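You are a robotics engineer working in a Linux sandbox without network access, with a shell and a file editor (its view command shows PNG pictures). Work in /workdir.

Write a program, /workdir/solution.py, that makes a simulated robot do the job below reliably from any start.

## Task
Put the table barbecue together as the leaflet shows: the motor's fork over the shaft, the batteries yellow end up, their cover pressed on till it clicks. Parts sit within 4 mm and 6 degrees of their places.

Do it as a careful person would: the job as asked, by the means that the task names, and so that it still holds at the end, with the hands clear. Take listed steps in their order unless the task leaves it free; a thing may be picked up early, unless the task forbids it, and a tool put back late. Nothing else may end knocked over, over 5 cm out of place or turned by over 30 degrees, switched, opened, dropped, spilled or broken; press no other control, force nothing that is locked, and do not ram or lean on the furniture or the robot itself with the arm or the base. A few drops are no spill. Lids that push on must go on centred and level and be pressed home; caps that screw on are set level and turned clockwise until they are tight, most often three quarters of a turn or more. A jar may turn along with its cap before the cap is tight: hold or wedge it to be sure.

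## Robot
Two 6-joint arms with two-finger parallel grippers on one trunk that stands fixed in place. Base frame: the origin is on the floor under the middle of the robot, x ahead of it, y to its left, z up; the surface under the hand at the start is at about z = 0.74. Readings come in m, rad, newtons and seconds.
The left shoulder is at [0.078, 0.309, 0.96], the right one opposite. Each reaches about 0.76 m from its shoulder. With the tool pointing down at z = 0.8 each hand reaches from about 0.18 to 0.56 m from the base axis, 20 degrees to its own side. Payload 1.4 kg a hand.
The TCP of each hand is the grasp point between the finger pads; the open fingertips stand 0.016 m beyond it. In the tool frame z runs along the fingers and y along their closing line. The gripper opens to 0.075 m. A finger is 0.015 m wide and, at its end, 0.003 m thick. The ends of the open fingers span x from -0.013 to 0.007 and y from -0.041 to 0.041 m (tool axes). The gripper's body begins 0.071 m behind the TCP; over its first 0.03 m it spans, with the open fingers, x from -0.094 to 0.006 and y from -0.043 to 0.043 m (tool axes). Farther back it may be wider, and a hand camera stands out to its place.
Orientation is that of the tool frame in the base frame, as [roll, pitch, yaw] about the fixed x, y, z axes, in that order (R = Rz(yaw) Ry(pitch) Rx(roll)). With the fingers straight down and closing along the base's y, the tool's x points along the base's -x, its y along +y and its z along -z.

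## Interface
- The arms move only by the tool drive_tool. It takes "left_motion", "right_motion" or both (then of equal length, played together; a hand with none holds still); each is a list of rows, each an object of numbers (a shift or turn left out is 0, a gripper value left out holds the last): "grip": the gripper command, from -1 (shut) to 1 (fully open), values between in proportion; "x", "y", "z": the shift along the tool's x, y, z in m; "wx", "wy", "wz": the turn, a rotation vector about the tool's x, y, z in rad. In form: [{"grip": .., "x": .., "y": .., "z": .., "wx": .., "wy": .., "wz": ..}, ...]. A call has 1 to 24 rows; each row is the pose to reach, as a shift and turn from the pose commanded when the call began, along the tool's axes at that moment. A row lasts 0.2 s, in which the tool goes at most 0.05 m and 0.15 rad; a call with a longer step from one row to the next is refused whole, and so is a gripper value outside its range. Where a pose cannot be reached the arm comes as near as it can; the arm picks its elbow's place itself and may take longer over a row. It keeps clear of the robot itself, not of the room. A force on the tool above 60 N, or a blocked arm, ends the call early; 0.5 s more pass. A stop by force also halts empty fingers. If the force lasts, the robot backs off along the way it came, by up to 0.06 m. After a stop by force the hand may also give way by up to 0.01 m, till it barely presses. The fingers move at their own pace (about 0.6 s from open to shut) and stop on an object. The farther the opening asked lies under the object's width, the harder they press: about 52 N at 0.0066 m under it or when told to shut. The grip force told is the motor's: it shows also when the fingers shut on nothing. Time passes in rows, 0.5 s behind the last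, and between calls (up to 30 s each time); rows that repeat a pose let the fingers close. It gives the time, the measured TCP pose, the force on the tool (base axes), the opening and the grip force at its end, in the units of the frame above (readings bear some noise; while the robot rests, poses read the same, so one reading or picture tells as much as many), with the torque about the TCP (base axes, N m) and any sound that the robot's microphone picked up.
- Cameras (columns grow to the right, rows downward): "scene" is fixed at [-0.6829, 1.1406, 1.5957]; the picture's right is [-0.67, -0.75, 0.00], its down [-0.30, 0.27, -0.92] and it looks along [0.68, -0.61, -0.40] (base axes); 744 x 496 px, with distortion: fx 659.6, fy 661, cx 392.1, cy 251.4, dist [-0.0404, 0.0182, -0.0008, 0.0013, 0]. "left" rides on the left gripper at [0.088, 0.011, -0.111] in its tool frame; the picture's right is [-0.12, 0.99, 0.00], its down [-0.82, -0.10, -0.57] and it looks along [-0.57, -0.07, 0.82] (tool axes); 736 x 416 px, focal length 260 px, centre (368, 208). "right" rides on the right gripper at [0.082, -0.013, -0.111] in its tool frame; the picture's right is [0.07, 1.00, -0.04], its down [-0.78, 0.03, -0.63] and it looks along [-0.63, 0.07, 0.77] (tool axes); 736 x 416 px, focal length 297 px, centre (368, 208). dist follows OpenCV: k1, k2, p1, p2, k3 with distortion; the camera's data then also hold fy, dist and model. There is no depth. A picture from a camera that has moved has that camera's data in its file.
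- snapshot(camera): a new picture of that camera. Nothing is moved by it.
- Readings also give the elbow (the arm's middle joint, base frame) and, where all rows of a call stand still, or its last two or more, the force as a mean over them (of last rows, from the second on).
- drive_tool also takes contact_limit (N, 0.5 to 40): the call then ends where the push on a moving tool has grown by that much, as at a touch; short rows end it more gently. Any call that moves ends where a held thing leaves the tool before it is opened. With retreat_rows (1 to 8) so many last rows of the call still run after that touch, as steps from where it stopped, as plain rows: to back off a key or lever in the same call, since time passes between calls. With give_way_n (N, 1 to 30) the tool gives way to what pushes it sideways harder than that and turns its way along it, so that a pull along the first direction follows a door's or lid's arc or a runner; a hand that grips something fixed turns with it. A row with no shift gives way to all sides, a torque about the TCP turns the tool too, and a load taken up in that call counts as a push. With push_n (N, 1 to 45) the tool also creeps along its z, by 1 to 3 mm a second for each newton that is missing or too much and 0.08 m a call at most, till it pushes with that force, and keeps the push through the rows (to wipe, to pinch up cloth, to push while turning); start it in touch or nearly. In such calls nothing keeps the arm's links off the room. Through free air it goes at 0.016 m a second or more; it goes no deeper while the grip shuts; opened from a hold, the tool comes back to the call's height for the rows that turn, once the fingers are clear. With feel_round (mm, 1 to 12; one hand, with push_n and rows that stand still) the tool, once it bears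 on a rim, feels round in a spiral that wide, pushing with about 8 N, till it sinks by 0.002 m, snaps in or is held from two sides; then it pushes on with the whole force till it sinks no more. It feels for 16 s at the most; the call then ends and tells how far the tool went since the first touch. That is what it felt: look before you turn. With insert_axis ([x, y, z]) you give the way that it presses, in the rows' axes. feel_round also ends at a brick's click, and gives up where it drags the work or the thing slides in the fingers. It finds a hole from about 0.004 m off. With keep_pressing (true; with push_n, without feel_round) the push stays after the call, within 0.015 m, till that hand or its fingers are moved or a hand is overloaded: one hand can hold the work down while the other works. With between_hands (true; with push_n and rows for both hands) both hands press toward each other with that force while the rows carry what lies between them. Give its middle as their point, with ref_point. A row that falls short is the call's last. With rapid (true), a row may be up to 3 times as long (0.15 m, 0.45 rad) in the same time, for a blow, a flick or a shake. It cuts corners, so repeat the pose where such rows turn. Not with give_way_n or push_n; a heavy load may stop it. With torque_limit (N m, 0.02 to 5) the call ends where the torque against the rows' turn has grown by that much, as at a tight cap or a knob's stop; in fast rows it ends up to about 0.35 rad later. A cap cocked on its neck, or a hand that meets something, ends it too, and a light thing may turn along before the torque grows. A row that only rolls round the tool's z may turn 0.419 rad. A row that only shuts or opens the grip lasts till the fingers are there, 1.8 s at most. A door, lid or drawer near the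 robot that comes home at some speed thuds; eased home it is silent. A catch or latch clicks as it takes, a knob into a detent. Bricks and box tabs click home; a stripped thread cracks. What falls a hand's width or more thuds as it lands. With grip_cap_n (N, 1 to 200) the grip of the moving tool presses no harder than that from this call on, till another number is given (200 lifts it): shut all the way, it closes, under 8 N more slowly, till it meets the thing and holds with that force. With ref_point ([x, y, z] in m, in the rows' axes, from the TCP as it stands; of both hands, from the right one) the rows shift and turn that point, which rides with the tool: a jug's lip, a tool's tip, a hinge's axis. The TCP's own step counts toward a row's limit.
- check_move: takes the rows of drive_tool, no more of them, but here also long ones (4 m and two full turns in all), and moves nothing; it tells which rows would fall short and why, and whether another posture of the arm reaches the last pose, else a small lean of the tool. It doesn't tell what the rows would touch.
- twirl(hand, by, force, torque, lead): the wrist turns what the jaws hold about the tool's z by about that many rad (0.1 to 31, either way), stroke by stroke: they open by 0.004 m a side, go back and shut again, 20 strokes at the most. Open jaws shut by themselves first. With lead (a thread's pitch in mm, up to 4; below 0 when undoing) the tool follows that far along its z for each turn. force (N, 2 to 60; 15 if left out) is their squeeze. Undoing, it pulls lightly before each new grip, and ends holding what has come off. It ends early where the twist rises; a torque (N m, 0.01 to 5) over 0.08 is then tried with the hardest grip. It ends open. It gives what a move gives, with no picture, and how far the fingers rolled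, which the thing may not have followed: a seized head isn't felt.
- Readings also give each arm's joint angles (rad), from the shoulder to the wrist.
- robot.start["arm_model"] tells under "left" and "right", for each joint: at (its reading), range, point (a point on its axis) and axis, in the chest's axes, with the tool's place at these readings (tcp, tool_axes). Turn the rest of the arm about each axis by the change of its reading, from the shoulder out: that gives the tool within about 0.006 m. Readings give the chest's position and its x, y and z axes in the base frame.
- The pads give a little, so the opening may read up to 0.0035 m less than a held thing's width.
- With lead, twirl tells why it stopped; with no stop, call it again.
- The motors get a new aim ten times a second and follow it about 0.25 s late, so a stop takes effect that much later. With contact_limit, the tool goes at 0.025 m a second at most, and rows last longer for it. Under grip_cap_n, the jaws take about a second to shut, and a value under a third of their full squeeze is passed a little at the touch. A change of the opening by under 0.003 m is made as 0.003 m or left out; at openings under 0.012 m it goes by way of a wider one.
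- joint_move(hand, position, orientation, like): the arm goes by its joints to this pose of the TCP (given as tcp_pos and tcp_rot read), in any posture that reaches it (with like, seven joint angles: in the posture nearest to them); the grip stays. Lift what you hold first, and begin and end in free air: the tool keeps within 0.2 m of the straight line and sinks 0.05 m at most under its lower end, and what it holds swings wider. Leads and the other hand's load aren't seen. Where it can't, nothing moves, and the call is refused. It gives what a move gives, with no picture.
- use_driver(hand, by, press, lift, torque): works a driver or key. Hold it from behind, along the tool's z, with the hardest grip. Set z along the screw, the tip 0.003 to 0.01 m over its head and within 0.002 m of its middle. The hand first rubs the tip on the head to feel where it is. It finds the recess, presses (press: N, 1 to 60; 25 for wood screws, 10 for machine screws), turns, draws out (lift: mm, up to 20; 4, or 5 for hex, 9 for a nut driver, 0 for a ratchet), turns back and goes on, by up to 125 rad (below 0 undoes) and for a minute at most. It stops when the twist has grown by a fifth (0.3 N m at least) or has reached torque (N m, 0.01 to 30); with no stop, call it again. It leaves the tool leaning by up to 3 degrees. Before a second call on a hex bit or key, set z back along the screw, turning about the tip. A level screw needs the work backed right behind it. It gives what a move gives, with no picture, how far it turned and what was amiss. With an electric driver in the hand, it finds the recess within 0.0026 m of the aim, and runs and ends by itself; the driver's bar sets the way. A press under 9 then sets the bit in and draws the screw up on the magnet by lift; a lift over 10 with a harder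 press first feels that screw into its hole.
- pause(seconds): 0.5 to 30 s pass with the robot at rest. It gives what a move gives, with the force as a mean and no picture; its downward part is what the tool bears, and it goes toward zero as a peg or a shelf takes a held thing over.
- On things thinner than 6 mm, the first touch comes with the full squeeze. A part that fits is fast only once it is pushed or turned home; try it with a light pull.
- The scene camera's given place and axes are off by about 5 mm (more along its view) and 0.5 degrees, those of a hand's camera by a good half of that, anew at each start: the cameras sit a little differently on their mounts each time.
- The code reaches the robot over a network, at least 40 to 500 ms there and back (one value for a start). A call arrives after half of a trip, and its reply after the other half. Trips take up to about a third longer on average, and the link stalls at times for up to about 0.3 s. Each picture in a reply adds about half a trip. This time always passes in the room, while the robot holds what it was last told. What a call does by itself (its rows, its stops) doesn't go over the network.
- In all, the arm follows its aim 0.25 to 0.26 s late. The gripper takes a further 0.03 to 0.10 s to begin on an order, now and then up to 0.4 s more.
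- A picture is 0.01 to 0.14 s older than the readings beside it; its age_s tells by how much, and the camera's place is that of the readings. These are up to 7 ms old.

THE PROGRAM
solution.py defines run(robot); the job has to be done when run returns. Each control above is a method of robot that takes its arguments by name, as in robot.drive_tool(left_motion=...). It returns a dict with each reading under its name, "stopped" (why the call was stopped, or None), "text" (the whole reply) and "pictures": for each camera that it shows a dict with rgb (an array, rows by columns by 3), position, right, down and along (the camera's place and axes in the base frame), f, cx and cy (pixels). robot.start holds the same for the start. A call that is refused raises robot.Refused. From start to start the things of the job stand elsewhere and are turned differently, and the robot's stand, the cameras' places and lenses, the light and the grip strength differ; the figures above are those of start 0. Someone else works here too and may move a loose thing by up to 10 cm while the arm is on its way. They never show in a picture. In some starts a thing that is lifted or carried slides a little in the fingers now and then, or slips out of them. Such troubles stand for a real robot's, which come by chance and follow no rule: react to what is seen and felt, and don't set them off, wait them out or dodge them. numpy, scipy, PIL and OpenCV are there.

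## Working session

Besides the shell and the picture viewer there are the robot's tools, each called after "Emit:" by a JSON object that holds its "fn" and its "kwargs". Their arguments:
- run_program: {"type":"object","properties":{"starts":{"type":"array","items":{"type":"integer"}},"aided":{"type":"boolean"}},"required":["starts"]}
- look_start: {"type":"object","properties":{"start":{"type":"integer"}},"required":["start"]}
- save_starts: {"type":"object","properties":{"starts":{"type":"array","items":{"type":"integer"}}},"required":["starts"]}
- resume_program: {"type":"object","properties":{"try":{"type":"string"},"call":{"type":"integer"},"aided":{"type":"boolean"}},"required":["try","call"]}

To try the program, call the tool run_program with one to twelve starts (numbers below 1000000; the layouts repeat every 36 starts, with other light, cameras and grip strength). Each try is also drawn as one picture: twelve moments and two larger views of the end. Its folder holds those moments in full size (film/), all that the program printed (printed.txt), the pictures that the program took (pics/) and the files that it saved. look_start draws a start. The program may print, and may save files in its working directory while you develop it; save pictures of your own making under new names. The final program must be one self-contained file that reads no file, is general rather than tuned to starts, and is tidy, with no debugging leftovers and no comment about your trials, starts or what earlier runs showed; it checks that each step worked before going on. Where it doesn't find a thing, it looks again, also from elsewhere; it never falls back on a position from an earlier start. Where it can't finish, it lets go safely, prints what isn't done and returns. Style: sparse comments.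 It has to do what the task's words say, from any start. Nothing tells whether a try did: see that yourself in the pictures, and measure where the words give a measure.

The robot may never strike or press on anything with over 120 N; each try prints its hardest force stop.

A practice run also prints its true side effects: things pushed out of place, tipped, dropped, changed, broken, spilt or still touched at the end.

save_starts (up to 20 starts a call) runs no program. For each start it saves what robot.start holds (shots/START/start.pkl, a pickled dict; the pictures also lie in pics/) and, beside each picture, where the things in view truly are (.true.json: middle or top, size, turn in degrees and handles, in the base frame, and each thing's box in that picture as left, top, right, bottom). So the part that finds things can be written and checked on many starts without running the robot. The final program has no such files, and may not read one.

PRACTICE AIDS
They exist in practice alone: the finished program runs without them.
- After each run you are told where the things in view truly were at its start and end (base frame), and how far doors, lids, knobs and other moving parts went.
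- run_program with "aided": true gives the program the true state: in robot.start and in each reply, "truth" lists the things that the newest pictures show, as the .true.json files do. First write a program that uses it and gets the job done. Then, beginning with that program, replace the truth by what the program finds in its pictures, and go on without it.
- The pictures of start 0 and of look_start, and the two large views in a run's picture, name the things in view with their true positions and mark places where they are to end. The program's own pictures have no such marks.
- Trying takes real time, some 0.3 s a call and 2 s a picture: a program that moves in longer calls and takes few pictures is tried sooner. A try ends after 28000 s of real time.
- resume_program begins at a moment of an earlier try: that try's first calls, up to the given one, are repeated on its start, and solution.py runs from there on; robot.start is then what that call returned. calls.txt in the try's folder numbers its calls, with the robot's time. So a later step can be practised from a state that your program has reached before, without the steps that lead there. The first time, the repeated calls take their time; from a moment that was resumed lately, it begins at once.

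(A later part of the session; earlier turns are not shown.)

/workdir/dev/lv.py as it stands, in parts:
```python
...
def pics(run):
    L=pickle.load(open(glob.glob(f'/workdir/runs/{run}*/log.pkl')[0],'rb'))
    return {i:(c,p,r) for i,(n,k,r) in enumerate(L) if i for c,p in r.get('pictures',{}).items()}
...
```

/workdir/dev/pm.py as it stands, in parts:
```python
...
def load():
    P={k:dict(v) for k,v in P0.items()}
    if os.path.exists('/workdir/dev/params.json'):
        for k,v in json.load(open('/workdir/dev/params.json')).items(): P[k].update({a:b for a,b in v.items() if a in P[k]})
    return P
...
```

```bash
cd /workdir && cat src/a_geom.py src/c_view.py
```

```text
"""Puts the table barbecue together.

Every part is found by fitting the edges of a solid model to the pictures. The hands are
steered by where their own cameras see the part and its seat.
"""
import cv2
import numpy as np
from numpy.linalg import inv, norm
from scipy.spatial import ConvexHull
from scipy.spatial.transform import Rotation

MM = 0.001
DEG = np.pi / 180
UP = np.array([0.0, 0.0, 1.0])
HANDS = ("left", "right")


# ---------------------------------------------------------------- geometry

def pose(rotation=np.eye(3), position=(0, 0, 0)):
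    m = np.eye(4)
    m[:3, :3] = rotation
    m[:3, 3] = position
    return m


def shift(x=0.0, y=0.0, z=0.0):
    return pose(position=(x, y, z))


def rx(a):
    c, s = np.cos(a), np.sin(a)
    return np.array([[1, 0, 0], [0, c, -s], [0, s, c]])


def ry(a):
    c, s = np.cos(a), np.sin(a)
    return np.array([[c, 0, s], [0, 1, 0], [-s, 0, c]])


def rz(a):
    c, s = np.cos(a), np.sin(a)
    return np.array([[c, -s, 0], [s, c, 0], [0, 0, 1]])


def turn(vector):
    return cv2.Rodrigues(np.asarray(vector, float))[0]


def turn_of(rotation):
    return Rotation.from_matrix(rotation).as_rotvec()


def unit(v):
    return v / np.maximum(norm(v, axis=-1, keepdims=True), 1e-12)


def wrap(angle, period=2 * np.pi):
    return (angle + period / 2) % period - period / 2


def yaw_of(m):
    return np.arctan2(m[1, 0], m[0, 0])


def apply(m, points):
    return np.asarray(points) @ m[:3, :3].T + m[:3, 3]


def nudged(m, twist):
    """The pose shifted by twist[:3] and turned about its own origin by twist[3:]."""
    return pose(turn(twist[3:]) @ m[:3, :3], m[:3, 3] + twist[:3])


def twist_between(a, b):
    return np.r_[b[:3, 3] - a[:3, 3], turn_of(b[:3, :3] @ a[:3, :3].T)]


def skew(v):
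    return np.array([[0, -v[2], v[1]], [v[2], 0, -v[0]], [-v[1], v[0], 0]])


def lever(arm):
    """Maps a twist about one point to the twist about a point that lies `arm` from it."""
    m = np.eye(6)
    m[:3, 3:] = -skew(arm)
    return m


def both(rotation):
    return np.kron(np.eye(2), rotation)


# ---------------------------------------------------------------- solid models

class Solid:
    """A convex solid between two rings of corners. Edges are rows of x, y, z and a radius."""

    def __init__(self, low, high, edges=None):
        low, high = np.asarray(low, float), np.asarray(high, float)
        self.corners = np.r_[low, high]
        if edges is None:
            edges = np.r_[ring_edges(low), ring_edges(high), with_radius(np.stack([low, high], 1))]
        self.edges = edges


def with_radius(pairs):
    return np.concatenate([pairs, np.zeros((len(pairs), 2, 1))], 2)


def ring_edges(ring):
    return with_radius(np.stack([ring, np.roll(ring, 1, 0)], 1))


def circle(centre, axis, radius):
    a = unit(np.cross(axis, np.eye(3)[np.argmin(np.abs(axis))]))
    b = np.cross(unit(np.asarray(axis, float)), a)
    t = np.arange(24)[:, None] * np.pi / 12
    return np.asarray(centre) + radius / np.cos(np.pi / 24) * (np.cos(t) * a + np.sin(t) * b)


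def prism(outline, axis, low, high):
    outline = np.asarray(outline, float)
    return Solid(np.insert(outline, axis, low, 1), np.insert(outline, axis, high, 1))


def box(x0, x1, y0, y1, z0, z1):
    return prism([(x0, y0), (x1, y0), (x1, y1), (x0, y1)], 2, z0, z1)


def walls(x0, x1, y0, y1, z0, z1, t):
    return [box(x0, x1, y0, y0 + t, z0, z1), box(x0, x1, y1 - t, y1, z0, z1),
            box(x0, x0 + t, y0 + t, y1 - t, z0, z1), box(x1 - t, x1, y0 + t, y1 - t, z0, z1)]


def rod(a, b, ra, rb=None, rims=(True, True)):
    a, b = np.asarray(a, float), np.asarray(b, float)
    rb = ra if rb is None else rb
    rings = circle(a, b - a, ra), circle(b, b - a, rb)
    edges = [np.array([[[*a, side * ra], [*b, side * rb]] for side in (1, -1)])]
    edges += [ring_edges(ring) for ring, sharp in zip(rings, rims) if sharp]
    return Solid(*rings, np.concatenate(edges))


class Shape:
    """A union of convex solids, given in millimetres, with points along its edges."""

    def __init__(self, solids, marks=(), step=2.5):
        faces = [np.unique(ConvexHull(s.corners).equations.round(3), axis=0) for s in solids]
        self.first = np.cumsum([0] + [len(f) for f in faces[:-1]])
        self.faces = (np.concatenate(faces) * [1, 1, 1, MM]).astype(np.float32)
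        self.hulls = [s.corners * MM for s in solids]
        self.corners = np.concatenate(self.hulls)
        self.middle = (self.corners.min(0) + self.corners.max(0)) / 2
        self.extent = norm(self.corners - self.middle, axis=1).max()

        edges = np.concatenate([s.edges for s in solids] + list(marks)) * MM
        along = edges[:, 1] - edges[:, 0]
        length = norm(along[:, :3], axis=1)
        count = np.maximum(1, np.round(length / (step * MM))).astype(int)
        index = np.repeat(np.arange(len(edges)), count)
        share = np.concatenate([(np.arange(n) + 0.5) / n for n in count])
        samples = edges[index, 0] + share[:, None] * along[index]
        tangent = unit(along[index, :3])

        a = unit(np.cross(tangent, [0.53, 0.64, 0.55]))
        b = np.cross(tangent, a)
        filled = sum(self.depth(samples[:, :3] + 0.4 * MM * (np.cos(t) * a + np.sin(t) * b)) > 0
                     for t in np.arange(16) * np.pi / 8)
        marked = index >= len(edges) - sum(len(m) for m in marks)
        keep = marked | (samples[:, 3] != 0) | ((filled != 8) & (filled < 15))
        self.source = index[keep], share[keep]
        self.points, self.radius = samples[keep, :3], samples[keep, 3]
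        self.tangent, self.length = tangent[keep], (length / count)[index][keep]

    def heights(self, points):
        return self.faces[:, :3] @ points.T.astype(np.float32) + self.faces[:, 3:]

    def depth(self, points):
        """How far each point lies inside the shape; outside, about minus its distance."""
        return -np.maximum.reduceat(self.heights(points), self.first).min(0)

    def hides(self, eye, points, margin=-0.2 * MM):
        start = self.heights(eye[None]) - np.float32(margin)
        rate = self.heights(points) - np.float32(margin) - start
        rate[np.abs(rate) < 1e-9] = 1e-9
        at = -start / rate
        enter = np.maximum.reduceat(np.where(rate < 0, at, 0), self.first)
        leave = np.minimum.reduceat(np.where(rate > 0, at, 1), self.first)
        return (np.maximum(enter, 0) < np.minimum(leave, 1)).any(0)

    def outline(self, eye):
        """Edge points as seen from the eye; those of round solids lie on the silhouette."""
        side = unit(np.cross(self.tangent, self.points - eye))
        return self.points + self.radius[:, None] * side
from a_geom import *  # build: drop


# ---------------------------------------------------------------- pictures

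BINS = 12


class View:
    """One picture with its edge points, and for each direction the nearest one to each pixel."""

    def __init__(self, picture, camera):
        rgb = np.ascontiguousarray(picture["rgb"])
        self.f = float(picture["f"])
        self.centre = np.array([picture["cx"], picture["cy"]]) - 0.5
        if picture.get("dist") is not None:
            ideal = np.array([[self.f, 0, self.centre[0]], [0, self.f, self.centre[1]], [0, 0, 1]])
            lens = ideal.copy()
            lens[1, 1] = picture.get("fy", self.f)
            maps = cv2.initUndistortRectifyMap(lens, np.asarray(picture["dist"], float), None,
                                               ideal, rgb.shape[1::-1], cv2.CV_32FC1)
            rgb = cv2.remap(rgb, *maps, cv2.INTER_CUBIC, borderMode=cv2.BORDER_REPLICATE)
        self.rgb, self.camera = rgb, camera
        self.height, self.width = rgb.shape[:2]
        self.clear = np.zeros(rgb.shape[:2], np.uint8)
        self.clear[3:-3, 3:-3] = 1
        lab = cv2.cvtColor(rgb.astype(np.float32) / 255, cv2.COLOR_RGB2Lab)
        self.lab = cv2.GaussianBlur(lab, (0, 0), 0.6)
        self.nearest = None

    def find_edges(self):
        gx = cv2.Sobel(self.lab, cv2.CV_32F, 1, 0, scale=1 / 8)
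        gy = cv2.Sobel(self.lab, cv2.CV_32F, 0, 1, scale=1 / 8)
        tensor = np.dstack([(gx * gx).sum(2), (gx * gy).sum(2), (gy * gy).sum(2)])
        xx, xy, yy = tensor.transpose(2, 0, 1)
        size = np.sqrt((xx + yy + np.hypot(xx - yy, 2 * xy)) / 2)
        xx, xy, yy = cv2.GaussianBlur(tensor, (0, 0), 1.0).transpose(2, 0, 1)
        floor = max(0.9, 1.7 * np.median(size))
        row, col = np.nonzero((size > floor) & (self.clear > 0))
        xx, xy, yy, here = xx[row, col], xy[row, col], yy[row, col], size[row, col]
        angle = np.arctan2(2 * xy, xx - yy) / 2
        across = np.c_[np.cos(angle), np.sin(angle)]
        pixel = np.c_[col, row]
        ahead, behind = between(size, pixel + across), between(size, pixel - across)
        straight = np.hypot(xx - yy, 2 * xy) / (xx + yy)
        peak = (here > ahead) & (here >= behind) & (straight > 0.45)
        offset = (ahead - behind)[peak] / (2 * (2 * here - ahead - behind)[peak])
        self.edge = np.r_[[[-1e4, -1e4]], pixel[peak] + offset[:, None] * across[peak]]
        self.strength = np.r_[0, here[peak] ** 2 / (here[peak] ** 2 + (1.4 * floor) ** 2)]
        row, col, angle = row[peak], col[peak], angle[peak]
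        self.nearest = np.zeros((BINS, self.height, self.width), np.int32)
        for k in range(BINS):
            index = np.nonzero(np.abs(wrap(angle - k * np.pi / BINS, np.pi)) < 19 * DEG)[0]
            if len(index):
                empty = np.ones((self.height, self.width), np.uint8)
                empty[row[index], col[index]] = 0
                labels = cv2.distanceTransformWithLabels(empty, cv2.DIST_L2, 3,
                                                         labelType=cv2.DIST_LABEL_PIXEL)[1]
                self.nearest[k] = np.r_[0, index + 1][labels]

    @property
    def eye(self):
        return self.camera[:3, 3]

    def project(self, points):
        p = (points - self.eye) @ self.camera[:3, :3]
        return self.f * p[..., :2] / np.maximum(p[..., 2:], 1e-3) + self.centre, p[..., 2]

    def ray(self, pixels):
        p = (np.asarray(pixels, float) - self.centre) / self.f
        return np.insert(p, 2, 1, -1) @ self.camera[:3, :3].T

    def on_level(self, pixels, z):
        ray = self.ray(pixels)
        return self.eye + ray * (z - self.eye[2]) / np.minimum(ray[..., 2:], -1e-3)

    def index(self, pixels):
        whole = np.clip(np.rint(pixels), 0, [self.width - 1, self.height - 1]).astype(int)
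        return whole[..., 1], whole[..., 0]

    def shows(self, points):
        pixels, depth = self.project(points)
        return (self.clear[self.index(pixels)] > 0) & (depth > 0.02)

    def blank(self, corners, margin=0):
        """Leaves out the part of the picture that a convex body covers."""
        pixels, depth = self.project(corners)
        if (depth > 0.01).sum() > 2:
            hull = cv2.convexHull(np.rint(pixels[depth > 0.01]).astype(np.int32))
            cv2.fillConvexPoly(self.clear, hull, 0)
            if margin:
                cv2.polylines(self.clear, [hull], True, 0, 2 * margin)


def between(image, pixels):
    low = np.floor(pixels).astype(int)
    (x, y), (u, v) = low.T, (pixels - low).T
    return ((image[y, x] * (1 - u) + image[y, x + 1] * u) * (1 - v)
            + (image[y + 1, x] * (1 - u) + image[y + 1, x + 1] * u) * v)


def visible_edges(view, shape, at, scale, others=(), most=500):
    """Indices and places of the shape's edge points that nothing hides."""
    eye = apply(inv(at), view.eye) / scale
    points = shape.outline(eye)
    index = np.nonzero(view.shows(apply(at, points * scale)))[0]
    index = index[~shape.hides(eye, points[index])]
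    for other, other_at in others:
        into = inv(other_at)
        start, ends = apply(into, view.eye) / scale, apply(into @ at, points[index] * scale) / scale
        near = norm(np.cross(unit(ends - start), other.middle - start), axis=1) < other.extent
        if near.any():
            near[near] = other.hides(start, ends[near], 0.4 * MM)
            index = index[~near]
    thinning = max(1.0, len(index) / most)
    index = index[np.arange(0, len(index) - 0.5, thinning).astype(int)]
    return index, points[index] * scale, shape.length[index] * scale * thinning


def match(view, poses, points, tangents, lengths, width):
    """For many poses at once: the edge points' misses in pixels, slopes, weights and lengths."""
    if view.nearest is None:
        view.find_edges()
    seen = inv(view.camera) @ poses
    axes = seen[:, :3, :3].transpose(0, 2, 1)
    arm, tangent = points @ axes, tangents @ axes
    p = arm + seen[:, None, :3, 3]
    depth = np.maximum(p[..., 2:], 0.01)
    flat = p[..., :2] / depth
    along = tangent[..., :2] - flat * tangent[..., 2:]
    stretch = np.hypot(along[..., 0], along[..., 1]) + 1e-9
    nx, ny = -along[..., 1] / stretch, along[..., 0] / stretch
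    pixels = view.f * flat + view.centre
    direction = np.rint(np.arctan2(ny, nx) * BINS / np.pi).astype(int) % BINS
    found = view.nearest[(direction, *view.index(pixels))]
    gap = view.edge[found] - pixels
    miss = gap[..., 0] * nx + gap[..., 1] * ny
    aside = gap[..., 0] * ny - gap[..., 1] * nx
    weight = view.strength[found] * np.exp(-0.5 * ((miss / width) ** 2 + (aside / (width + 1)) ** 2))
    zoom = view.f / depth[..., 0]
    push = np.stack([nx, ny, -nx * flat[..., 0] - ny * flat[..., 1]], -1) * zoom[..., None]
    slope = np.concatenate([push, np.cross(arm, push)], -1) @ both(view.camera[:3, :3]).T
    return miss, slope, weight, lengths * stretch * zoom


class Fit:
    """A fitted pose, how well the picture fixes it, and the share of its edges that were found."""

    def __init__(self, at, information=np.zeros((6, 6)), pull=np.zeros(6), score=0.0, length=0.0):
        self.at, self.information, self.pull = at, information, pull
        self.score, self.length = score, length


PER_PIXEL = 0.15
SCATTER = np.random.default_rng(0).normal(size=(600, 6)).clip(-2.2, 2.2)
SCATTER[0] = 0


def fit_shape(view, shape, guess, spread, scale, others=(), tries=60):
    """Fits the shape's edges from many starts around a guess whose covariance is `spread`."""
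    prior = inv(spread + np.eye(6) * 1e-10)
    twists = SCATTER[:tries] @ np.linalg.cholesky(spread + np.eye(6) * 1e-10).T
    stages = [(130, (5, 4, 3, 2, 1.5)), (300, (1.5, 1.2, 1)), (700, (1, 0.8, 0.7, 0.7))]
    at = guess
    for (most, widths), keep in zip(stages, (max(4, tries // 8), 1, 1)):
        index, points, lengths = visible_edges(view, shape, at, scale, others, most)
        if len(index) < 8:
            return Fit(guess)
        for width in widths:
            poses = np.tile(guess, (len(twists), 1, 1))
            poses[:, :3, :3] = Rotation.from_rotvec(twists[:, 3:]).as_matrix() @ guess[:3, :3]
            poses[:, :3, 3] += twists[:, :3]
            miss, slope, weight, length = match(view, poses, points, shape.tangent[index],
                                                lengths, width)
            weighted = (slope * (weight * length * PER_PIXEL / max(1, width) ** 2)[..., None])
            information = weighted.transpose(0, 2, 1) @ slope
            pull = (weighted * miss[..., None]).sum(1)
            score = (weight * length).sum(1) / length.sum(1)
            merit = (score * np.clip(np.median(length.sum(1)) / 12, 12, 60)
                     - 0.25 * ((twists @ prior) * twists).sum(1))
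            twists = twists + np.linalg.solve(information + prior,
                                              (pull - twists @ prior)[..., None])[..., 0]
        order = np.argsort(-merit)[:keep]
        best = order[0]
        twists, at = twists[order], poses[best]
    return Fit(at, information[best], pull[best], score[best], length[best].sum())
```

```bash
cd /workdir && cat dev/xlib.py dev/pm.py dev/kin.py dev/truth.py dev/vz.py; cat dev/params.json
```

```text
import pickle, time, os
import numpy as np, cv2
from scipy.spatial.transform import Rotation as Rot
np.set_printoptions(precision=4,suppress=True,linewidth=160)
DOWN=np.diag([-1.,1,-1])
def T(R=np.eye(3),p=(0,0,0)):
    M=np.eye(4); M[:3,:3]=R; M[:3,3]=p; return M
def rz(a): return Rot.from_euler('z',a).as_matrix()
def ry(a): return Rot.from_euler('y',a).as_matrix()
def rx(a): return Rot.from_euler('x',a).as_matrix()
inv=np.linalg.inv
class X:
    def __init__(s,robot):
        s.r=robot; s.last=robot.start; s.log=[('start',{},robot.start)]
        s.cmd={h:s.pose(h) for h in ('left','right')}
        s.cam={}
        for h in ('left','right'):
            p=robot.start['pictures'].get(h)
            if p is None:
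                p=s.call('snapshot',camera=h)['pictures'][h]
            s.cam[h]=inv(s.pose(h))@T(np.c_[p['right'],p['down'],p['along']],p['position'])
    def pose(s,h): return T(Rot.from_euler('xyz',s.last[h+'_tcp_rot']).as_matrix(),s.last[h+'_tcp_pos'])
    def call(s,name,show=False,**k):
        t=time.time()
        try: r=getattr(s.r,name)(**k)
        except s.r.Refused as e:
            print('REFUSED',name,e); return None
        if 'left_tcp_pos' in r: s.last=r
        s.log.append((name,k,r))
        if show: print(name,round(time.time()-t,2),list(r.get('pictures',{})),'\n',r['text'])
        return r
    def jm(s,h,M,**k):
        r=s.call('joint_move',hand=h,position=M[:3,3].tolist(),orientation=Rot.from_matrix(M[:3,:3]).as_euler('xyz').tolist(),**k)
        if r: s.cmd[h]=M.copy()
        return r
    def move(s,h,M,v=0.04,w=0.12,hold=0,grip=None,**k):
        D=inv(s.cmd[h])@M; rv=Rot.from_matrix(D[:3,:3]).as_rotvec(); d=D[:3,3]
        n=max(1,int(np.ceil(max(np.linalg.norm(d)/v,np.linalg.norm(rv)/w))))
        rows=[dict(zip(('x','y','z','wx','wy','wz'),map(float,np.r_[d,rv]*min(i,n)/n))) for i in range(1,n+1+hold)]
        if grip is not None:
            for r in rows: r['grip']=grip
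        r=s.call('drive_tool',**{h+'_motion':rows},**k)
        if r: s.cmd[h]=M.copy()
        return r
    def look(s,h,eye,tgt,roll=0):
        a=np.array(tgt,float)-eye; a/=np.linalg.norm(a)
        rad=np.array([eye[0]-0.06,eye[1]-(0.3 if h=='left' else -0.3),0]); rad/=np.linalg.norm(rad)
        d=rad+np.array([0,0,2.]); d-=a*(d@a); d/=np.linalg.norm(d)
        return T(np.c_[np.cross(d,a),d,a]@rz(roll),eye)@inv(s.cam[h])
    def save(s): pickle.dump(s.log,open('log.pkl','wb'))
LO=np.array([-2.583,-1.535,0,0.035,-1.535,0.035,-2.059]); HI=np.array([3.019,2.059,0,3.054,1.535,3.106,2.059])
def ik(h,M):
    sg=1 if h=='left' else -1
    W=M[:3,3]-M[:3,:3]@[0.044,0,0.1663]-[0.06,0.3*sg,0.96]
    ph=np.arctan2(W[1],W[0])
    th,al,be=Rot.from_matrix(rz(-ph)@M[:3,:3]@DOWN).as_euler('YXZ')
    r=np.hypot(W[0],W[1])-0.02+0.074*np.sin(th); z=W[2]+0.074*np.cos(th)
    a,b=0.264,np.hypot(0.245,0.06); d=np.hypot(r,z)
    c=(d*d-a*a-b*b)/(2*a*b)
    if abs(c)>1: return None
    e=np.arccos(c); q1=np.arctan2(r,z)-np.arctan2(b*np.sin(e),a+b*np.cos(e))
    q3=e+np.arctan2(0.06,0.245)
    q=np.array([-sg*ph,q1,0,q3,th-q1-q3+np.pi,np.pi/2+sg*al,sg*be])
    return q if np.all(q>=LO-1e-9) and np.all(q<=HI+1e-9) else None
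def view(x,h,tgt,dist,pitch,yaw,up=0.35,lean=0):
    R=rz(yaw)@ry(-pitch)@rx(lean)@DOWN
    p=x.cam[h]@np.r_[np.array([0,-np.sin(up),np.cos(up)])*dist,1]
    return T(R,np.array(tgt)-R@p[:3])
def thing(x,name,k=0):
    for _,_,r in x.log[::-1]:
        t=r.get('truth')
        if isinstance(t,dict): t=t.get('things')
        L=[a for a in (t or []) if name in a['name']]
        if len(L)>k: return L[k]
def bestview(x,h,tgt,dist,az,el,zmin,up=0.4):
    want=np.array([np.cos(az)*np.cos(el),np.sin(az)*np.cos(el),-np.sin(el)])
    C=[]
    for u in (up,0.15,0.55):
      for p in np.arange(-0.7,1.3,0.15):
        for y in np.arange(-2.6,2.61,0.2):
            for l in (-0.9,-0.6,-0.3,0,0.3,0.6,0.9):
                c,s_=np.cos,np.sin
                R=np.array([[c(y),-s_(y),0],[s_(y),c(y),0],[0,0,1]])@np.array([[c(p),0,-s_(p)],[0,1,0],[s_(p),0,c(p)]])@np.array([[1,0,0],[0,c(l),-s_(l)],[0,s_(l),c(l)]])@DOWN
                pc=x.cam[h]@np.array([0,-s_(u)*dist,c(u)*dist,1])
                pos=tgt-R@pc[:3]
                if pos[2]<zmin or (pos+R@x.cam[h][:3,3])[2]<zmin+0.04: continue
                d=R@(pc[:3]-x.cam[h][:3,3])/dist
                C.append((np.linalg.norm(d-want)+0.1*abs(l)+0.2*abs(u-up),T(R,pos)))
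    C.sort(key=lambda c:c[0])
    for c,M in C[:2500]:
        q=ik(h,M)
        if q is not None and q[3]>0.45: return M,q,c
    return None,None,None
def shoot(x,h,tgt,dist,az,el,zmin,zsafe=0.97):
    M,q,c=bestview(x,h,np.array(tgt),dist,np.radians(az),np.radians(el),zmin)
    if M is None: print('no view'); return
    def up(M):
        for z in np.arange(zsafe,M[2,3],-0.02):
            U=M.copy(); U[2,3]=z
            if ik(h,U) is not None: x.jm(h,U,like=ik(h,U).tolist()); return
    up(x.cmd[h]); up(M)
    if x.jm(h,M,like=q.tolist()):
        x.call('snapshot',camera=h); print('view',len(x.log)-1,round(c,2),end='; ')
# parametric models for measuring
import sys; sys.path.insert(0,'/workdir/src')
from a_geom import *
from types import SimpleNamespace as NS
def trough(p):
    S=walls(-p.L,p.L,-p.W,p.W,p.z0,p.H,p.t)+[box(-p.L+p.t,p.L-p.t,-p.W+p.t,p.W-p.t,p.z0,p.zf)]
    for sx in (1,-1):
        for sy in (1,-1):
            S+=[box(sx*p.p0,sx*p.p1,sy*p.pi,sy*p.po,p.pz0,p.pz1),box(sx*p.p0,sx*(p.p0+p.pt),sy*p.W,sy*p.pi,p.pz0,p.pz1),box(sx*(p.p1-p.pt),sx*p.p1,sy*p.W,sy*p.pi,p.pz0,p.pz1)]
            S+=[rod((sx*p.lx,sy*p.ly0,p.z0),(sx*p.lx,sy*p.ly1,2),p.lr,rims=(0,0)),box(sx*(p.lx-p.fw),sx*(p.lx+p.fw),sy*p.fy0,sy*p.fy1,0,p.fh)]
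        a,b=sx*p.L,sx*p.bx
        S+=[rod((sx*p.lx,-p.ly1+4,p.cz),(sx*p.lx,p.ly1-4,p.cz),p.cr,rims=(0,0))]
        S+=[box(a,b,p.by0,p.by1,p.bz0,p.bz1),
            prism([(p.n0,p.bz1),(p.ny-p.nw,p.bz1),(p.ny-p.nw,p.nz0),(p.ny-p.nw2,p.nz1),(p.n0,p.nz1)],0,a,b),
            prism([(p.by1,p.bz1),(p.ny+p.nw,p.bz1),(p.ny+p.nw,p.nz0),(p.ny+p.nw2,p.nz1),(p.by1,p.nz1)],0,a,b)]
        c=(sx*p.gx,p.gy)
        S+=[rod((*c,p.nz1),(*c,p.gz1),p.gr,rims=(0,0)),rod((*c,p.gz-p.gt),(*c,p.gz),p.gR),rod((*c,p.gz1),(*c,p.top),p.gr,1.2,rims=(0,1))]
    S+=walls(p.tx0,p.tx1,p.ty0,p.ty1,p.tz0,p.tz1,p.tt)+[box(p.tx0+p.tt,p.tx1-p.tt,p.ty0+p.tt,p.ty1-p.tt,p.tz0,p.tzf),box(p.L,p.tx0,p.ay0,p.ay1,p.az0,p.az1)]
    return S,[]
def rest(p):
    S=[box(-p.L,p.L,-p.t,p.t,0,p.z1)]
    xs=(np.arange(6)-2.5)*p.pitch
    for a,b in zip(xs[:-1],xs[1:]):
        S.append(prism([(a+p.nw,p.z1),(a+p.nw,p.z2),(a+p.nw2,p.z3),(b-p.nw2,p.z3),(b-p.nw,p.z2),(b-p.nw,p.z1)],1,-p.t,p.t))
    for s in (1,-1):
        a=xs[-1]
        S.append(prism([(s*(a+p.nw),p.z1),(s*(a+p.nw),p.z2),(s*(a+p.nw2),p.z3),(s*p.L,p.z3),(s*p.L,p.z1)],1,-p.t,p.t))
        S.append(box(s*p.a0,s*p.a1,-p.t,p.t,p.z0,0))
    return S,[]
def restrack(p):
    return [box(-p.L,p.L,-p.y3,p.y3,0,p.z0),box(-p.L,p.L,-p.y1,p.y1,p.z0,p.H),box(-p.L,p.L,p.y2,p.y3,p.z0,p.H),box(-p.L,p.L,-p.y3,-p.y2,p.z0,p.H)],[]
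def shaft(p):
    return [rod((-p.a,0,0),(p.a,0,0),p.R),rod((p.a,0,0),(p.L,0,0),p.r,rims=(0,1)),rod((-p.a,0,0),(-p.L2,0,0),p.r2,rims=(0,1))],[]
def cradle(p):
    S=[box(-p.L,p.L,-p.W,p.W,0,p.h)]
    for s in (1,-1):
        S+=[box(s*p.x0,s*p.x1,-p.W2,p.W2,p.h,p.z1),box(s*p.x0,s*p.x1,p.y0,p.W2,p.z1,p.z2),box(s*p.x0,s*p.x1,-p.y0,-p.W2,p.z1,p.z2)]
    return S,[]
def motor(p):
    S=[box(-p.a,p.a,-p.b,p.b,0,p.H),box(-p.fx,-p.a,-p.fw,p.fw,p.fz1,p.fz2),box(-p.fx,-p.a,p.fi,p.fw,p.fz0,p.fz1),box(-p.fx,-p.a,-p.fw,-p.fi,p.fz0,p.fz1)]
    return S,[ring_edges(circle((0,s*p.hy,p.H),UP,p.hr)) for s in (1,-1)]
def battery(p):
    return [rod((0,0,0),(0,0,p.H),p.r)],[ring_edges(circle((0,0,p.zb),UP,p.r))]
def cover(p):
    return [box(-p.a,p.a,-p.b,p.b,0,p.H)],[]
def guard(p):
    return [box(-p.L,p.L,-p.W,p.W,0,p.t),rod((0,p.ky,p.t),(0,p.ky,p.k0),p.kr0,rims=(1,0)),rod((0,p.ky,p.k0),(0,p.ky,p.H),p.kr)],[ring_edges(circle((s*p.hx,p.hy,p.t),UP,p.hr)) for s in (1,-1)]
def grate(p):
    S=[box(-p.a,p.a,-p.b,p.b,p.z0,p.H)]+[box(-p.L,p.L,s*p.ly-p.r2,s*p.ly+p.r2,0,p.z1) for s in (1,-1)]
    S+=[box(x-p.r,x+p.r,-p.W,p.W,p.z1,p.z0) for x in np.linspace(-p.x,p.x,NB)]
    return S,[]
NB=14
def spit(p):
    X=lambda x:(x,0,0)
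    return [rod(X(p.h0),X(p.h1),p.r0,p.r1,rims=(1,0)),rod(X(p.h1),X(p.h2),p.r1,p.r2,rims=(0,0)),rod(X(p.h2),X(p.h3),p.r2,p.r3,rims=(0,1)),rod(X(p.h3),X(p.h4),p.r4,rims=(0,1)),rod(X(p.h4),X(p.c0),p.r,rims=(0,0)),rod(X(p.c0),X(p.c1),p.rh,rims=(1,0)),rod(X(p.c1),X(p.c2),p.R)],[]
def spitrack(p):
    S=[box(p.x0,p.x0+p.w,-p.L,p.L,0,p.H),box(-p.x0-p.w,-p.x0,-p.L,p.L,0,p.H)]
    return S+[box(-p.x0,p.x0,s*p.y0,s*p.y1,0,p.h) for s in (1,-1)],[]
P0=dict(
trough=dict(L=117,W=69.5,H=107,z0=50,zf=53,t=2.5,p0=68,p1=98,pt=2.5,pi=76.5,po=79,pz0=75,pz1=103,lx=105,ly0=55,ly1=82,lr=4,fw=7,fy0=72,fy1=92,fh=3,cz=10,cr=3,bx=123,by0=48,by1=118,bz0=85,bz1=105,n0=82,ny=92,nw=5,nw2=8,nz0=113,nz1=119,gx=122,gy=110.5,gr=3,gz=149,gt=2,gR=8,gz1=159,top=165.5,
  tx0=139,tx1=181,ty0=57,ty1=126,tz0=66,tz1=86,tt=2.5,tzf=69,ay0=56,ay1=68,az0=60,az1=69),
rest=dict(L=120.2,t=1.7,z0=-24,z1=20,z2=31,z3=39.5,pitch=39,nw=4.5,nw2=10,a0=73,a1=93),
restrack=dict(L=95,y1=16,y2=26,y3=42,z0=4.5,H=24),
shaft=dict(a=118,L=137.7,L2=137.7,R=6.5,r=3,r2=3),
cradle=dict(L=92,W=17,h=4.5,x0=75,x1=90,W2=17,z1=15,y0=7,z2=24),
motor=dict(a=17,b=31.7,H=65.5,fx=28,fw=8,fi=4.5,fz0=33,fz1=44,fz2=48,hy=15,hr=13.5),
battery=dict(H=47,r=12.5,zb=34),cover=dict(a=20.7,b=35.2,H=29),
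guard=dict(L=133.7,W=20.2,t=2.5,ky=0,k0=10,kr0=5,kr=9,H=25,hx=122,hy=0,hr=4.5),
grate=dict(z1=4.5,a=16,b=4,z0=8,H=56,L=113.5,ly=48,r2=3,r=2.5,W=65.5,x=105),
spit=dict(h0=-135.7,h1=-120,h2=-85,h3=-60,h4=-50,r0=6,r1=8.5,r2=9,r3=6,r4=6,r=2.5,c0=118,c1=130,c2=135.7,rh=5,R=12.5),
spitrack=dict(x0=66,w=15,L=140,H=28,y0=125,y1=140,h=8))
import json,os
def load():
    P={k:dict(v) for k,v in P0.items()}
    if os.path.exists('/workdir/dev/params.json'):
        for k,v in json.load(open('/workdir/dev/params.json')).items(): P[k].update({a:b for a,b in v.items() if a in P[k]})
    return P
def build(n,p): return globals()[n](NS(**p))
def edges(n,p):
    S,M=build(n,p); return np.concatenate([s.edges for s in S]+M)*MM
def gripper(p,w=75.0):
    S=[]
    for s in (1,-1):
        y=s*w/2
        near=lambda z:p.x1+p.kn*(p.zt-z)/100; far=lambda z:p.x0-p.kf*(p.zt-z)/100
        ring=lambda z,t:[(near(z),y+s*p.dy,z),(near(z),y+s*t,z),(far(z),y+s*t,z),(far(z),y+s*p.dy,z)]
        R=[ring(p.zt,p.t0),ring(p.z1,p.t1),ring(p.z2,p.t2),ring(-66,p.t2)]
        for a,b in zip(R[:-1],R[1:]):
            a,b=np.array(a),np.array(b)
            e=[(a[1],b[1]),(a[3],b[3])] if b[0,2]>-60 else []
            if a[0,2]>0: e+=[(a[0],a[3]),(a[0],a[1])]
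            S.append(Solid(a,b,with_radius(np.array(e).reshape(-1,2,3))))
    S.append(Solid(*np.split(box(-94,8,-56,56,-100,-63).corners,2),np.zeros((0,2,4))))
    return S,[]
P0['gripper']=dict(zt=17.5,x1=0,x0=-11.6,kn=9.8,kf=69,t0=2.5,z1=-12,t1=5.7,z2=-53,t2=18,dy=0)
from vz import *
import pickle
AX=np.array([[0,0,1],[0,1,0],[0,1,0],[0,1,0],[1,0,0],[0,0,1.]])
PT=np.array([[0,0,0],[0.02,0,0],[0.02,0,0.264],[0.265,0,0.324],[0.265,0,0.25],[0.265,0,0.25]])
def chain(h,q):
    sg=1 if h=='left' else -1
    a=[-sg*q[0],q[1],q[3]-np.pi/2,q[4]-np.pi/2,sg*(q[5]-np.pi/2),sg*q[6]]
    M=shift(0.06,0.3*sg,0.96); A=[];Pp=[];F=[]
    for i in range(6):
        A.append(M[:3,:3]@AX[i]); Pp.append(apply(M,PT[i])); R=turn(AX[i]*a[i]); M=M@pose(R,PT[i]-R@PT[i]); F.append(M[:3,:3])
    return np.array(A),np.array(Pp),F,np.array(a)
def feats(h,q,M,dq):
    A,Pp,F,a=chain(h,q); p=M[:3,3]; dq=dq[[0,1,3,4,5,6]]
    J=np.c_[np.cross(A,p-Pp),A].T
    com=[(Pp[1]+Pp[2])/2,(Pp[2]+Pp[3])/2,Pp[4],apply(M,[-0.044,0,-0.11])]; ms=[1.2,0.9,0.8,0.7]; frm=[1,2,3,5]
    tau=np.array([sum(m*np.cross(c-Pp[i],[0,0,-9.8])@A[i] for c,m,f in zip(com,ms,frm) if f>=i) for i in range(6)])
    L=lever(p-Pp[0])
    return dict(off=J,bt=L[:,:3],br=L[:,3:5],tt=both(M[:3,:3])[:,:3],tr=both(M[:3,:3])[:,3:5],sag=(J*tau)[:,1:5],gain=J*a,back=J*np.sign(dq)*(abs(dq)>0.01),
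                len=np.c_[np.r_[Pp[2]-Pp[1],0,0,0],np.r_[Pp[3]-Pp[2],0,0,0]],sin=np.c_[J*np.sin(a),J*np.cos(a)])
if __name__=='__main__':
  D=[d for d in pickle.load(open('kin20.pkl','rb')) if d[0]=='right']
  W=np.array([1000]*3+[250]*3)
  y=np.concatenate([twist_between(d[2],d[3])*W for d in D]); FE=[feats(d[0],d[1],d[2],d[4]) for d in D]
  for ks in ['off','off bt','off tt tr','off bt br','off bt br tt tr','off bt br sag','off bt br gain','off bt br len','off bt br tt tr sag','off bt br tt tr gain','off bt br tt tr back','off bt br tt tr sag gain len','off bt br tt tr sag sin']:
    X=np.concatenate([np.concatenate([f[k] for k in ks.split()],1)*W[:,None] for f in FE])
    w=np.ones(len(y))
    for _ in range(10):
        c=np.linalg.solve(X.T@(X*w[:,None])+np.eye(X.shape[1])*100,X.T@(w*y)); r=y-X@c; w=1/(1+r**2)
    r=r.reshape(-1,6)/W*[1000,1000,1000,57.3,57.3,57.3]
    print(ks,(1.48*np.median(abs(r),0)).round(2),r.std(0).round(2))
    if ks in('off bt br tt tr sag','off bt br tt tr sag gain len'):
        i=0
        for k in ks.split(): n=FE[0][k].shape[1]; print('    ',k,(c[i:i+n]*1000).round(1)); i+=n
import json,pickle,numpy as np
def things(s):
    T={}
    for c in ['scene','right','left']:
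        for t in json.load(open(f'/workdir/shots/{s}/pics/000_{c}.true.json'))['things']:
            T[(t['name'],tuple(t['centre']))]=t
    return list(T.values())
def start(s): return pickle.load(open(f'/workdir/shots/{s}/start.pkl','rb'))
import sys; sys.path.insert(0,'/workdir/src'); sys.path.insert(0,'/workdir/dev')
from c_view import *
from mont import mont
np.set_printoptions(precision=3,suppress=True,linewidth=170)
def campose(p):
    u,_,v=np.linalg.svd(np.c_[p['right'],p['down'],p['along']]); return pose(u@v,p['position'])
def tcp(r,h): return pose(Rotation.from_euler('xyz',r[h+'_tcp_rot']).as_matrix(),r[h+'_tcp_pos'])
def draw(view,items,scale,z=2,flip=True,label='',occl=True,crop=None):
    im=cv2.resize(view.rgb[...,::-1],None,fx=z,fy=z,interpolation=cv2.INTER_CUBIC)
    allp=[]
    for k,(sh,at) in enumerate(items):
        idx,pts,ln=visible_edges(view,sh,at,scale,[o for j,o in enumerate(items) if j!=k] if occl else [],3000)
        if not len(idx): continue
        _,_,w,_=match(view,at[None],pts,sh.tangent[idx],ln,0.8)
        px=view.project(apply(at,pts))[0]; allp.append(px)
        for p,ww in zip(px,w[0]):
            cv2.circle(im,tuple((((p+0.5)*z-0.5)*16).astype(int)),14 if z>1.2 else 4,(0,255,0) if ww>0.3 else (255,0,255),-1,cv2.LINE_AA,4)
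    if crop is not None and allp:
        c=(allp[0].min(0)+allp[0].max(0))/2*z; w,h=crop
        x=int(np.clip(c[0]-w/2,0,max(0,im.shape[1]-w))); y=int(np.clip(c[1]-h/2,0,max(0,im.shape[0]-h))); im=im[y:y+h,x:x+w]
    im=np.ascontiguousarray(im[::-1,::-1] if flip else im)
    cv2.putText(im,label,(5,18),0,0.55,(255,255,0),2)
    return im
{"trough": {"L": 120.61, "W": 72.29, "H": 109.17, "z0": 45.41, "zf": 47.69, "t": 2.91, "p0": 72.36, "p1": 101.38, "pt": 3.16, "pi": 77.35, "po": 80.37, "pz0": 79.51, "pz1": 109.31, "lx": 112.69, "ly0": 52.67, "ly1": 82.64, "lr": 3.67, "fw": 6.78, "fy0": 72.92, "fy1": 86.61, "fh": 0.84, "cz": 3.05, "cr": 3.04, "bx": 126.49, "by0": 48.3, "by1": 121.34, "bz0": 88.16, "bz1": 106.86, "n0": 85.08, "ny": 96.63, "nw": 4.02, "nw2": 6.57, "nz0": 114.17, "nz1": 119.02, "gx": 123.53, "gy": 113.85, "gr": 2.69, "gz": 149.99, "gt": 2, "gR": 7.64, "gz1": 159, "top": 164.91, "tx0": 139.11, "tx1": 181.4, "ty0": 60.88, "ty1": 131.96, "tz0": 67.87, "tz1": 84.19, "tt": 2.97, "tzf": 71.29, "ay0": 58.92, "ay1": 69.91, "az0": 61.57, "az1": 71.28}, "rest": {"L": 120.2, "t": 1.95, "z0": -19.8, "z1": 19.55, "z2": 28.24, "z3": 35.93, "pitch": 38.55, "nw": 3.57, "nw2": 7.98, "a0": 75.95, "a1": 97.27}, "restrack": {"L": 105.69, "y1": 18.65, "y2": 23.91, "y3": 43.41, "z0": 5.69, "H": 21.76}, "shaft": {"a": 116.35, "L": 137.7, "L2": 137.7, "R": 6.06, "r": 2.04, "r2": 2.57}, "cradle": {"L": 96.28, "W": 17.35, "h": 4.64, "x0": 74.18, "x1": 89.45, "W2": 17.26, "z1": 14.1, "y0": 7.68, "z2": 21.93}, "motor": {"a": 17.27, "b": 31.66, "H": 64.45, "fx": 27.73, "fw": 8.52, "fi": 4.77, "fz0": 32.37, "fz1": 45.21, "fz2": 45.9, "hy": 15.24, "hr": 13.04}, "battery": {"H": 46.27, "r": 11.94, "zb": 31.22}, "cover": {"a": 20.48, "b": 35.04, "H": 27.39}, "guard": {"L": 133.7, "W": 20.2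, "t": 1.67, "ky": -0.18, "k0": 9.29, "kr0": 5.22, "kr": 9.24, "H": 22.46, "hx": 123.13, "hy": -0.05, "hr": 3.75}, "grate": {"z1": 6.51, "a": 16.6, "b": 3.37, "z0": 9.81, "H": 56, "L": 113.5, "ly": 55.9, "r2": 2.84, "r": 2.66, "W": 65.5, "x": 111.05}, "spit": {"h0": -135.7, "h1": -120.0, "h2": -85.0, "h3": -56.77, "h4": -43.01, "r0": 6.92, "r1": 8.59, "r2": 8.96, "r3": 7.11, "r4": 6.45, "r": 1.86, "c0": 116.46, "c1": 130, "c2": 135.7, "rh": 3.9, "R": 12.26}, "spitrack": {"x0": 57.64, "w": 15.63, "L": 144.37, "H": 25.78, "y0": 125.66, "y1": 138.24, "h": 9.41}, "gripper": {"zt": 14.88, "x1": 6.33, "x0": -7.28, "kn": 6.73, "kf": 66.66, "t0": 2.57, "z1": -14.48, "t1": 6.28, "z2": -52.58, "t2": 19.36, "dy": 0}}
```

View /workdir/start0/pics/000_scene.png

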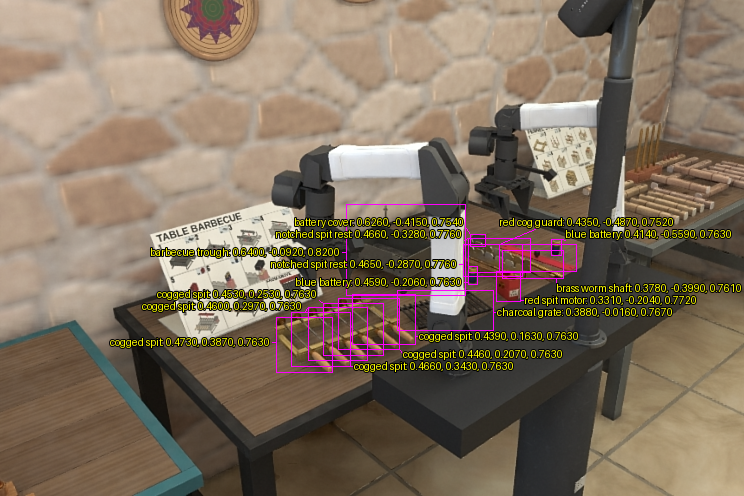

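```bash
cd /workdir && cat shots/3/pics/000_scene.true.json | python -c "
import json,sys
d=json.load(sys.stdin)
print(d.keys())
for t in d['things']: print(t)
"; cat dev/fitg.py dev/lv.py dev/crop.py dev/mont.py; ls view runs/007_start20 runs/005_start1/pics
```

```text
dict_keys(['time_s', 'things'])
{'name': 'barbecue trough', 'centre': [0.632, -0.027, 0.816], 'size': [0.313, 0.219, 0.168], 'yaw': -179.0, 'tilt': 0, 'foot_top_z': [0.732, 0.9], 'box': [381, 154, 511, 281]}
{'name': 'charcoal grate', 'centre': [0.366, 0.049, 0.762], 'size': [0.228, 0.131, 0.056], 'yaw': -91.0, 'tilt': 0, 'foot_top_z': [0.734, 0.79], 'box': [314, 260, 374, 311]}
{'name': 'notched spit rest', 'centre': [0.424, -0.299, 0.771], 'size': [0.241, 0.003, 0.064], 'yaw': 5.0, 'tilt': 3, 'foot_top_z': [0.739, 0.803], 'box': [395, 312, 477, 391]}
{'name': 'notched spit rest', 'centre': [0.421, -0.257, 0.771], 'size': [0.241, 0.003, 0.064], 'yaw': 5.0, 'tilt': 3, 'foot_top_z': [0.739, 0.803], 'box': [381, 299, 463, 377]}
{'name': 'brass worm shaft', 'centre': [0.49, -0.377, 0.756], 'size': [0.276, 0.014, 0.014], 'yaw': -8.0, 'tilt': 10, 'foot_top_z': [0.749, 0.764], 'box': [427, 336, 534, 397]}
{'name': 'red spit motor', 'centre': [0.382, -0.125, 0.767], 'size': [0.045, 0.064, 0.066], 'yaw': -82.0, 'tilt': 0, 'foot_top_z': [0.734, 0.8], 'box': [360, 288, 391, 327]}
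{'name': 'blue battery', 'centre': [0.511, -0.5, 0.759], 'size': [0.025, 0.025, 0.048], 'yaw': 148.0, 'tilt': 0, 'foot_top_z': [0.734, 0.783], 'box': [521, 396, 538, 414]}
{'name': 'blue battery', 'centre': [0.734, -0.401, 0.759], 'size': [0.025, 0.025, 0.048], 'yaw': 175.0, 'tilt': 0, 'foot_top_z': [0.734, 0.783], 'box': [559, 303, 576, 320]}
{'name': 'cogged spit', 'centre': [0.482, 0.448, 0.758], 'size': [0.027, 0.272, 0.027], 'yaw': -98.0, 'tilt': 8, 'foot_top_z': [0.743, 0.773], 'box': [242, 123, 331, 163]}
{'name': 'cogged spit', 'centre': [0.476, 0.402, 0.758], 'size': [0.027, 0.272, 0.027], 'yaw': -98.0, 'tilt': 8, 'foot_top_z': [0.743, 0.773], 'box': [247, 133, 338, 174]}
{'name': 'cogged spit', 'centre': [0.469, 0.356, 0.758], 'size': [0.027, 0.272, 0.027], 'yaw': -98.0, 'tilt': 8, 'foot_top_z': [0.743, 0.773], 'box': [253, 143, 345, 185]}
{'name': 'cogged spit', 'centre': [0.463, 0.31, 0.758], 'size': [0.027, 0.272, 0.027], 'yaw': -98.0, 'tilt': 8, 'foot_top_z': [0.743, 0.773], 'box': [259, 163, 335, 197]}
{'name': 'cogged spit', 'centre': [0.456, 0.264, 0.758], 'size': [0.027, 0.272, 0.027], 'yaw': -98.0, 'tilt': 8, 'foot_top_z': [0.743, 0.773], 'box': [265, 182, 322, 209]}
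{'name': 'cogged spit', 'centre': [0.45, 0.218, 0.758], 'size': [0.027, 0.272, 0.027], 'yaw': -98.0, 'tilt': 8, 'foot_top_z': [0.743, 0.773], 'box': [271, 201, 313, 222]}
{'name': 'red cog guard', 'centre': [0.425, -0.436, 0.747], 'size': [0.268, 0.041, 0.025], 'yaw': -2.0, 'tilt': 0, 'foot_top_z': [0.734, 0.76], 'box': [421, 365, 530, 455]}
{'name': 'battery cover', 'centre': [0.601, -0.271, 0.749], 'size': [0.042, 0.071, 0.029], 'yaw': 99.0, 'tilt': 0, 'foot_top_z': [0.734, 0.763], 'box': [469, 286, 503, 322]}
from vz import *
import pm, time
from truth import start
P=pm.load()['gripper']
V=[]
for s in range(0,36):
    st=start(s)
    for h in HANDS:
        v=View(st['pictures'][h],inv(tcp(st,h))@campose(st['pictures'][h])); v.find_edges(); v.nearest=v.nearest.astype(np.uint16); v.lab=None; V.append(v)
spread=np.diag([0.003]*3+[0.006]*3)**2
free=[k for k in P if k!='dy']
for it in range(5):
    sh=Shape(*pm.build('gripper',P),step=1.5); e0=pm.edges('gripper',P)
    dE=np.array([(pm.edges('gripper',{**P,k:P[k]+0.01})-e0)/0.01 for k in free])
    H=np.eye(len(free))*0.1; g=np.zeros(len(free)); out=[]; ims=[]
    for v in V:
        L=lever(-v.eye); S=L@spread@L.T
        F=fit_shape(v,sh,np.eye(4),S,1.0,tries=60)
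        idx,pts,ln=visible_edges(v,sh,F.at,1.0)
        miss,sl,w,l=[a[0] for a in match(v,F.at[None],pts,sh.tangent[idx],ln,1.5 if it<2 else 0.8)]
        e,t=sh.source[0][idx],sh.source[1][idx]
        d=dE[:,e,0,:3]*(1-t)[:,None]+dE[:,e,1,:3]*t[:,None]
        J=np.c_[sl,np.einsum('knj,nj->nk',d@F.at[:3,:3].T,sl[:,:3])]; W=w*l*0.15
        A=J.T@(J*W[:,None]); b=J.T@(W*miss); tw=twist_between(np.eye(4),F.at)
        A[:6,:6]+=inv(S); b[:6]-=inv(S)@tw
        K=A[6:,:6]@inv(A[:6,:6])
        if F.score>0.4: H+=A[6:,6:]-K@A[:6,6:]; g+=b[6:]-K@b[:6]
        out.append(np.r_[inv(L)@tw*[1000,1000,1000,57.3,57.3,57.3],F.score])
        if it==4 and len(ims)<4: ims.append(draw(v,[(sh,F.at)],1.0,2,crop=(900,400)))
    out=np.array(out); print(out.mean(0),out.std(0),np.sort(out[:,6])[:5])
    for k,d in zip(free,np.linalg.solve(H,g)): P[k]=round(float(P[k]+d),2)
    print(P)
mont(ims,'../view/a.png',2)
# lv.py run cols scale [indices]: montage of the logged pictures (hand pictures turned upright)
import sys,cv2,pickle,glob,numpy as np
sys.path.insert(0,'/workdir/dev')
from mont import mont
def pics(run):
    L=pickle.load(open(glob.glob(f'/workdir/runs/{run}*/log.pkl')[0],'rb'))
    return {i:(c,p,r) for i,(n,k,r) in enumerate(L) if i for c,p in r.get('pictures',{}).items()}
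if __name__=='__main__':
    P=pics(sys.argv[1]); idx=[int(a) for a in sys.argv[4:]] or list(P)
    ims=[]
    for i in idx:
        c,p,_=P[i]; im=p['rgb'][...,::-1]
        im=np.ascontiguousarray(im if c=='scene' else im[::-1,::-1])
        cv2.putText(im,str(i),(5,20),0,0.7,(255,0,255),2); ims.append(im)
    mont(ims,'/workdir/view/a.png',int(sys.argv[2]),float(sys.argv[3]))
# crop.py cols zoom run:idx:x:y:w:h ...  (coordinates in the upright picture)
import sys,cv2,numpy as np
sys.path.insert(0,'/workdir/dev')
from lv import pics; from mont import mont
ims=[];C={}
for a in sys.argv[3:]:
    run,*v=a.split(':'); i,x,y,w,h=map(int,v)
    if run not in C: C[run]=pics(run)
    c,p,_=C[run][i]; im=p['rgb'][...,::-1]
    if c!='scene': im=im[::-1,::-1]
    z=float(sys.argv[2])
    im=cv2.resize(np.ascontiguousarray(im[y:y+h,x:x+w]),None,fx=z,fy=z,interpolation=cv2.INTER_CUBIC)
    cv2.putText(im,f'{run}:{i}',(5,20),0,0.6,(255,0,255),2); ims.append(im)
mont(ims,'/workdir/view/a.png',int(sys.argv[1]),1)
import sys, cv2, numpy as np
def mont(files, out, cols=3, scale=1.0):
    ims=[cv2.imread(f) if isinstance(f,str) else f for f in files]
    h=max(i.shape[0] for i in ims); w=max(i.shape[1] for i in ims)
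    rows=(len(ims)+cols-1)//cols
    M=np.zeros((rows*h,cols*w,3),np.uint8)
    for k,i in enumerate(ims):
        M[(k//cols)*h:(k//cols)*h+i.shape[0],(k%cols)*w:(k%cols)*w+i.shape[1]]=i
    if scale!=1: M=cv2.resize(M,None,fx=scale,fy=scale,interpolation=cv2.INTER_AREA if scale<1 else cv2.INTER_CUBIC)
    cv2.imwrite(out,M)
if __name__=='__main__':
    mont(sys.argv[4:],sys.argv[1],int(sys.argv[2]),float(sys.argv[3]))
runs/005_start1/pics:
000_left.json
000_left.png
000_right.json
000_right.png
000_scene.json
000_scene.png
002_left.json
002_left.png
004_left.json
004_left.png
007_left.json
007_left.png
009_left.json
009_left.png
011_right.json
011_right.png

runs/007_start20:
calls.txt
film
film.png
log.pkl
pics
printed.txt
solution.py

view:
a.png
b.png
```

```bash
cd /workdir && python - <<'E'
import sys; sys.path.insert(0,'dev')
from lv import pics
print({k:v[0] for k,v in pics('007').items()})
print({k:v[0] for k,v in pics('006').items()})
E
python dev/lv.py 007 4 0.6 && python - <<'E'
import cv2
a=cv2.imread('/workdir/view/a.png'); print(a.shape)
b=cv2.imread('/workdir/runs/005_start1/pics/007_left.png')[::-1,::-1]
cv2.imwrite('/workdir/view/b.png',cv2.resize(b,None,fx=2,fy=2,interpolation=cv2.INTER_CUBIC))
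E
```

```text
{2: 'left', 5: 'left', 9: 'left', 13: 'left', 16: 'left', 19: 'left', 23: 'right', 27: 'right', 31: 'right', 35: 'right', 39: 'right', 43: 'right', 47: 'right', 51: 'right', 55: 'right', 59: 'right', 63: 'right', 67: 'right', 71: 'right', 75: 'right', 79: 'right', 83: 'right'}
{3: 'right', 5: 'right', 7: 'right', 9: 'right', 11: 'right', 14: 'right', 17: 'right', 20: 'right', 23: 'right', 26: 'right', 29: 'right', 32: 'right', 35: 'right', 37: 'right'}
(1498, 1766, 3)
```

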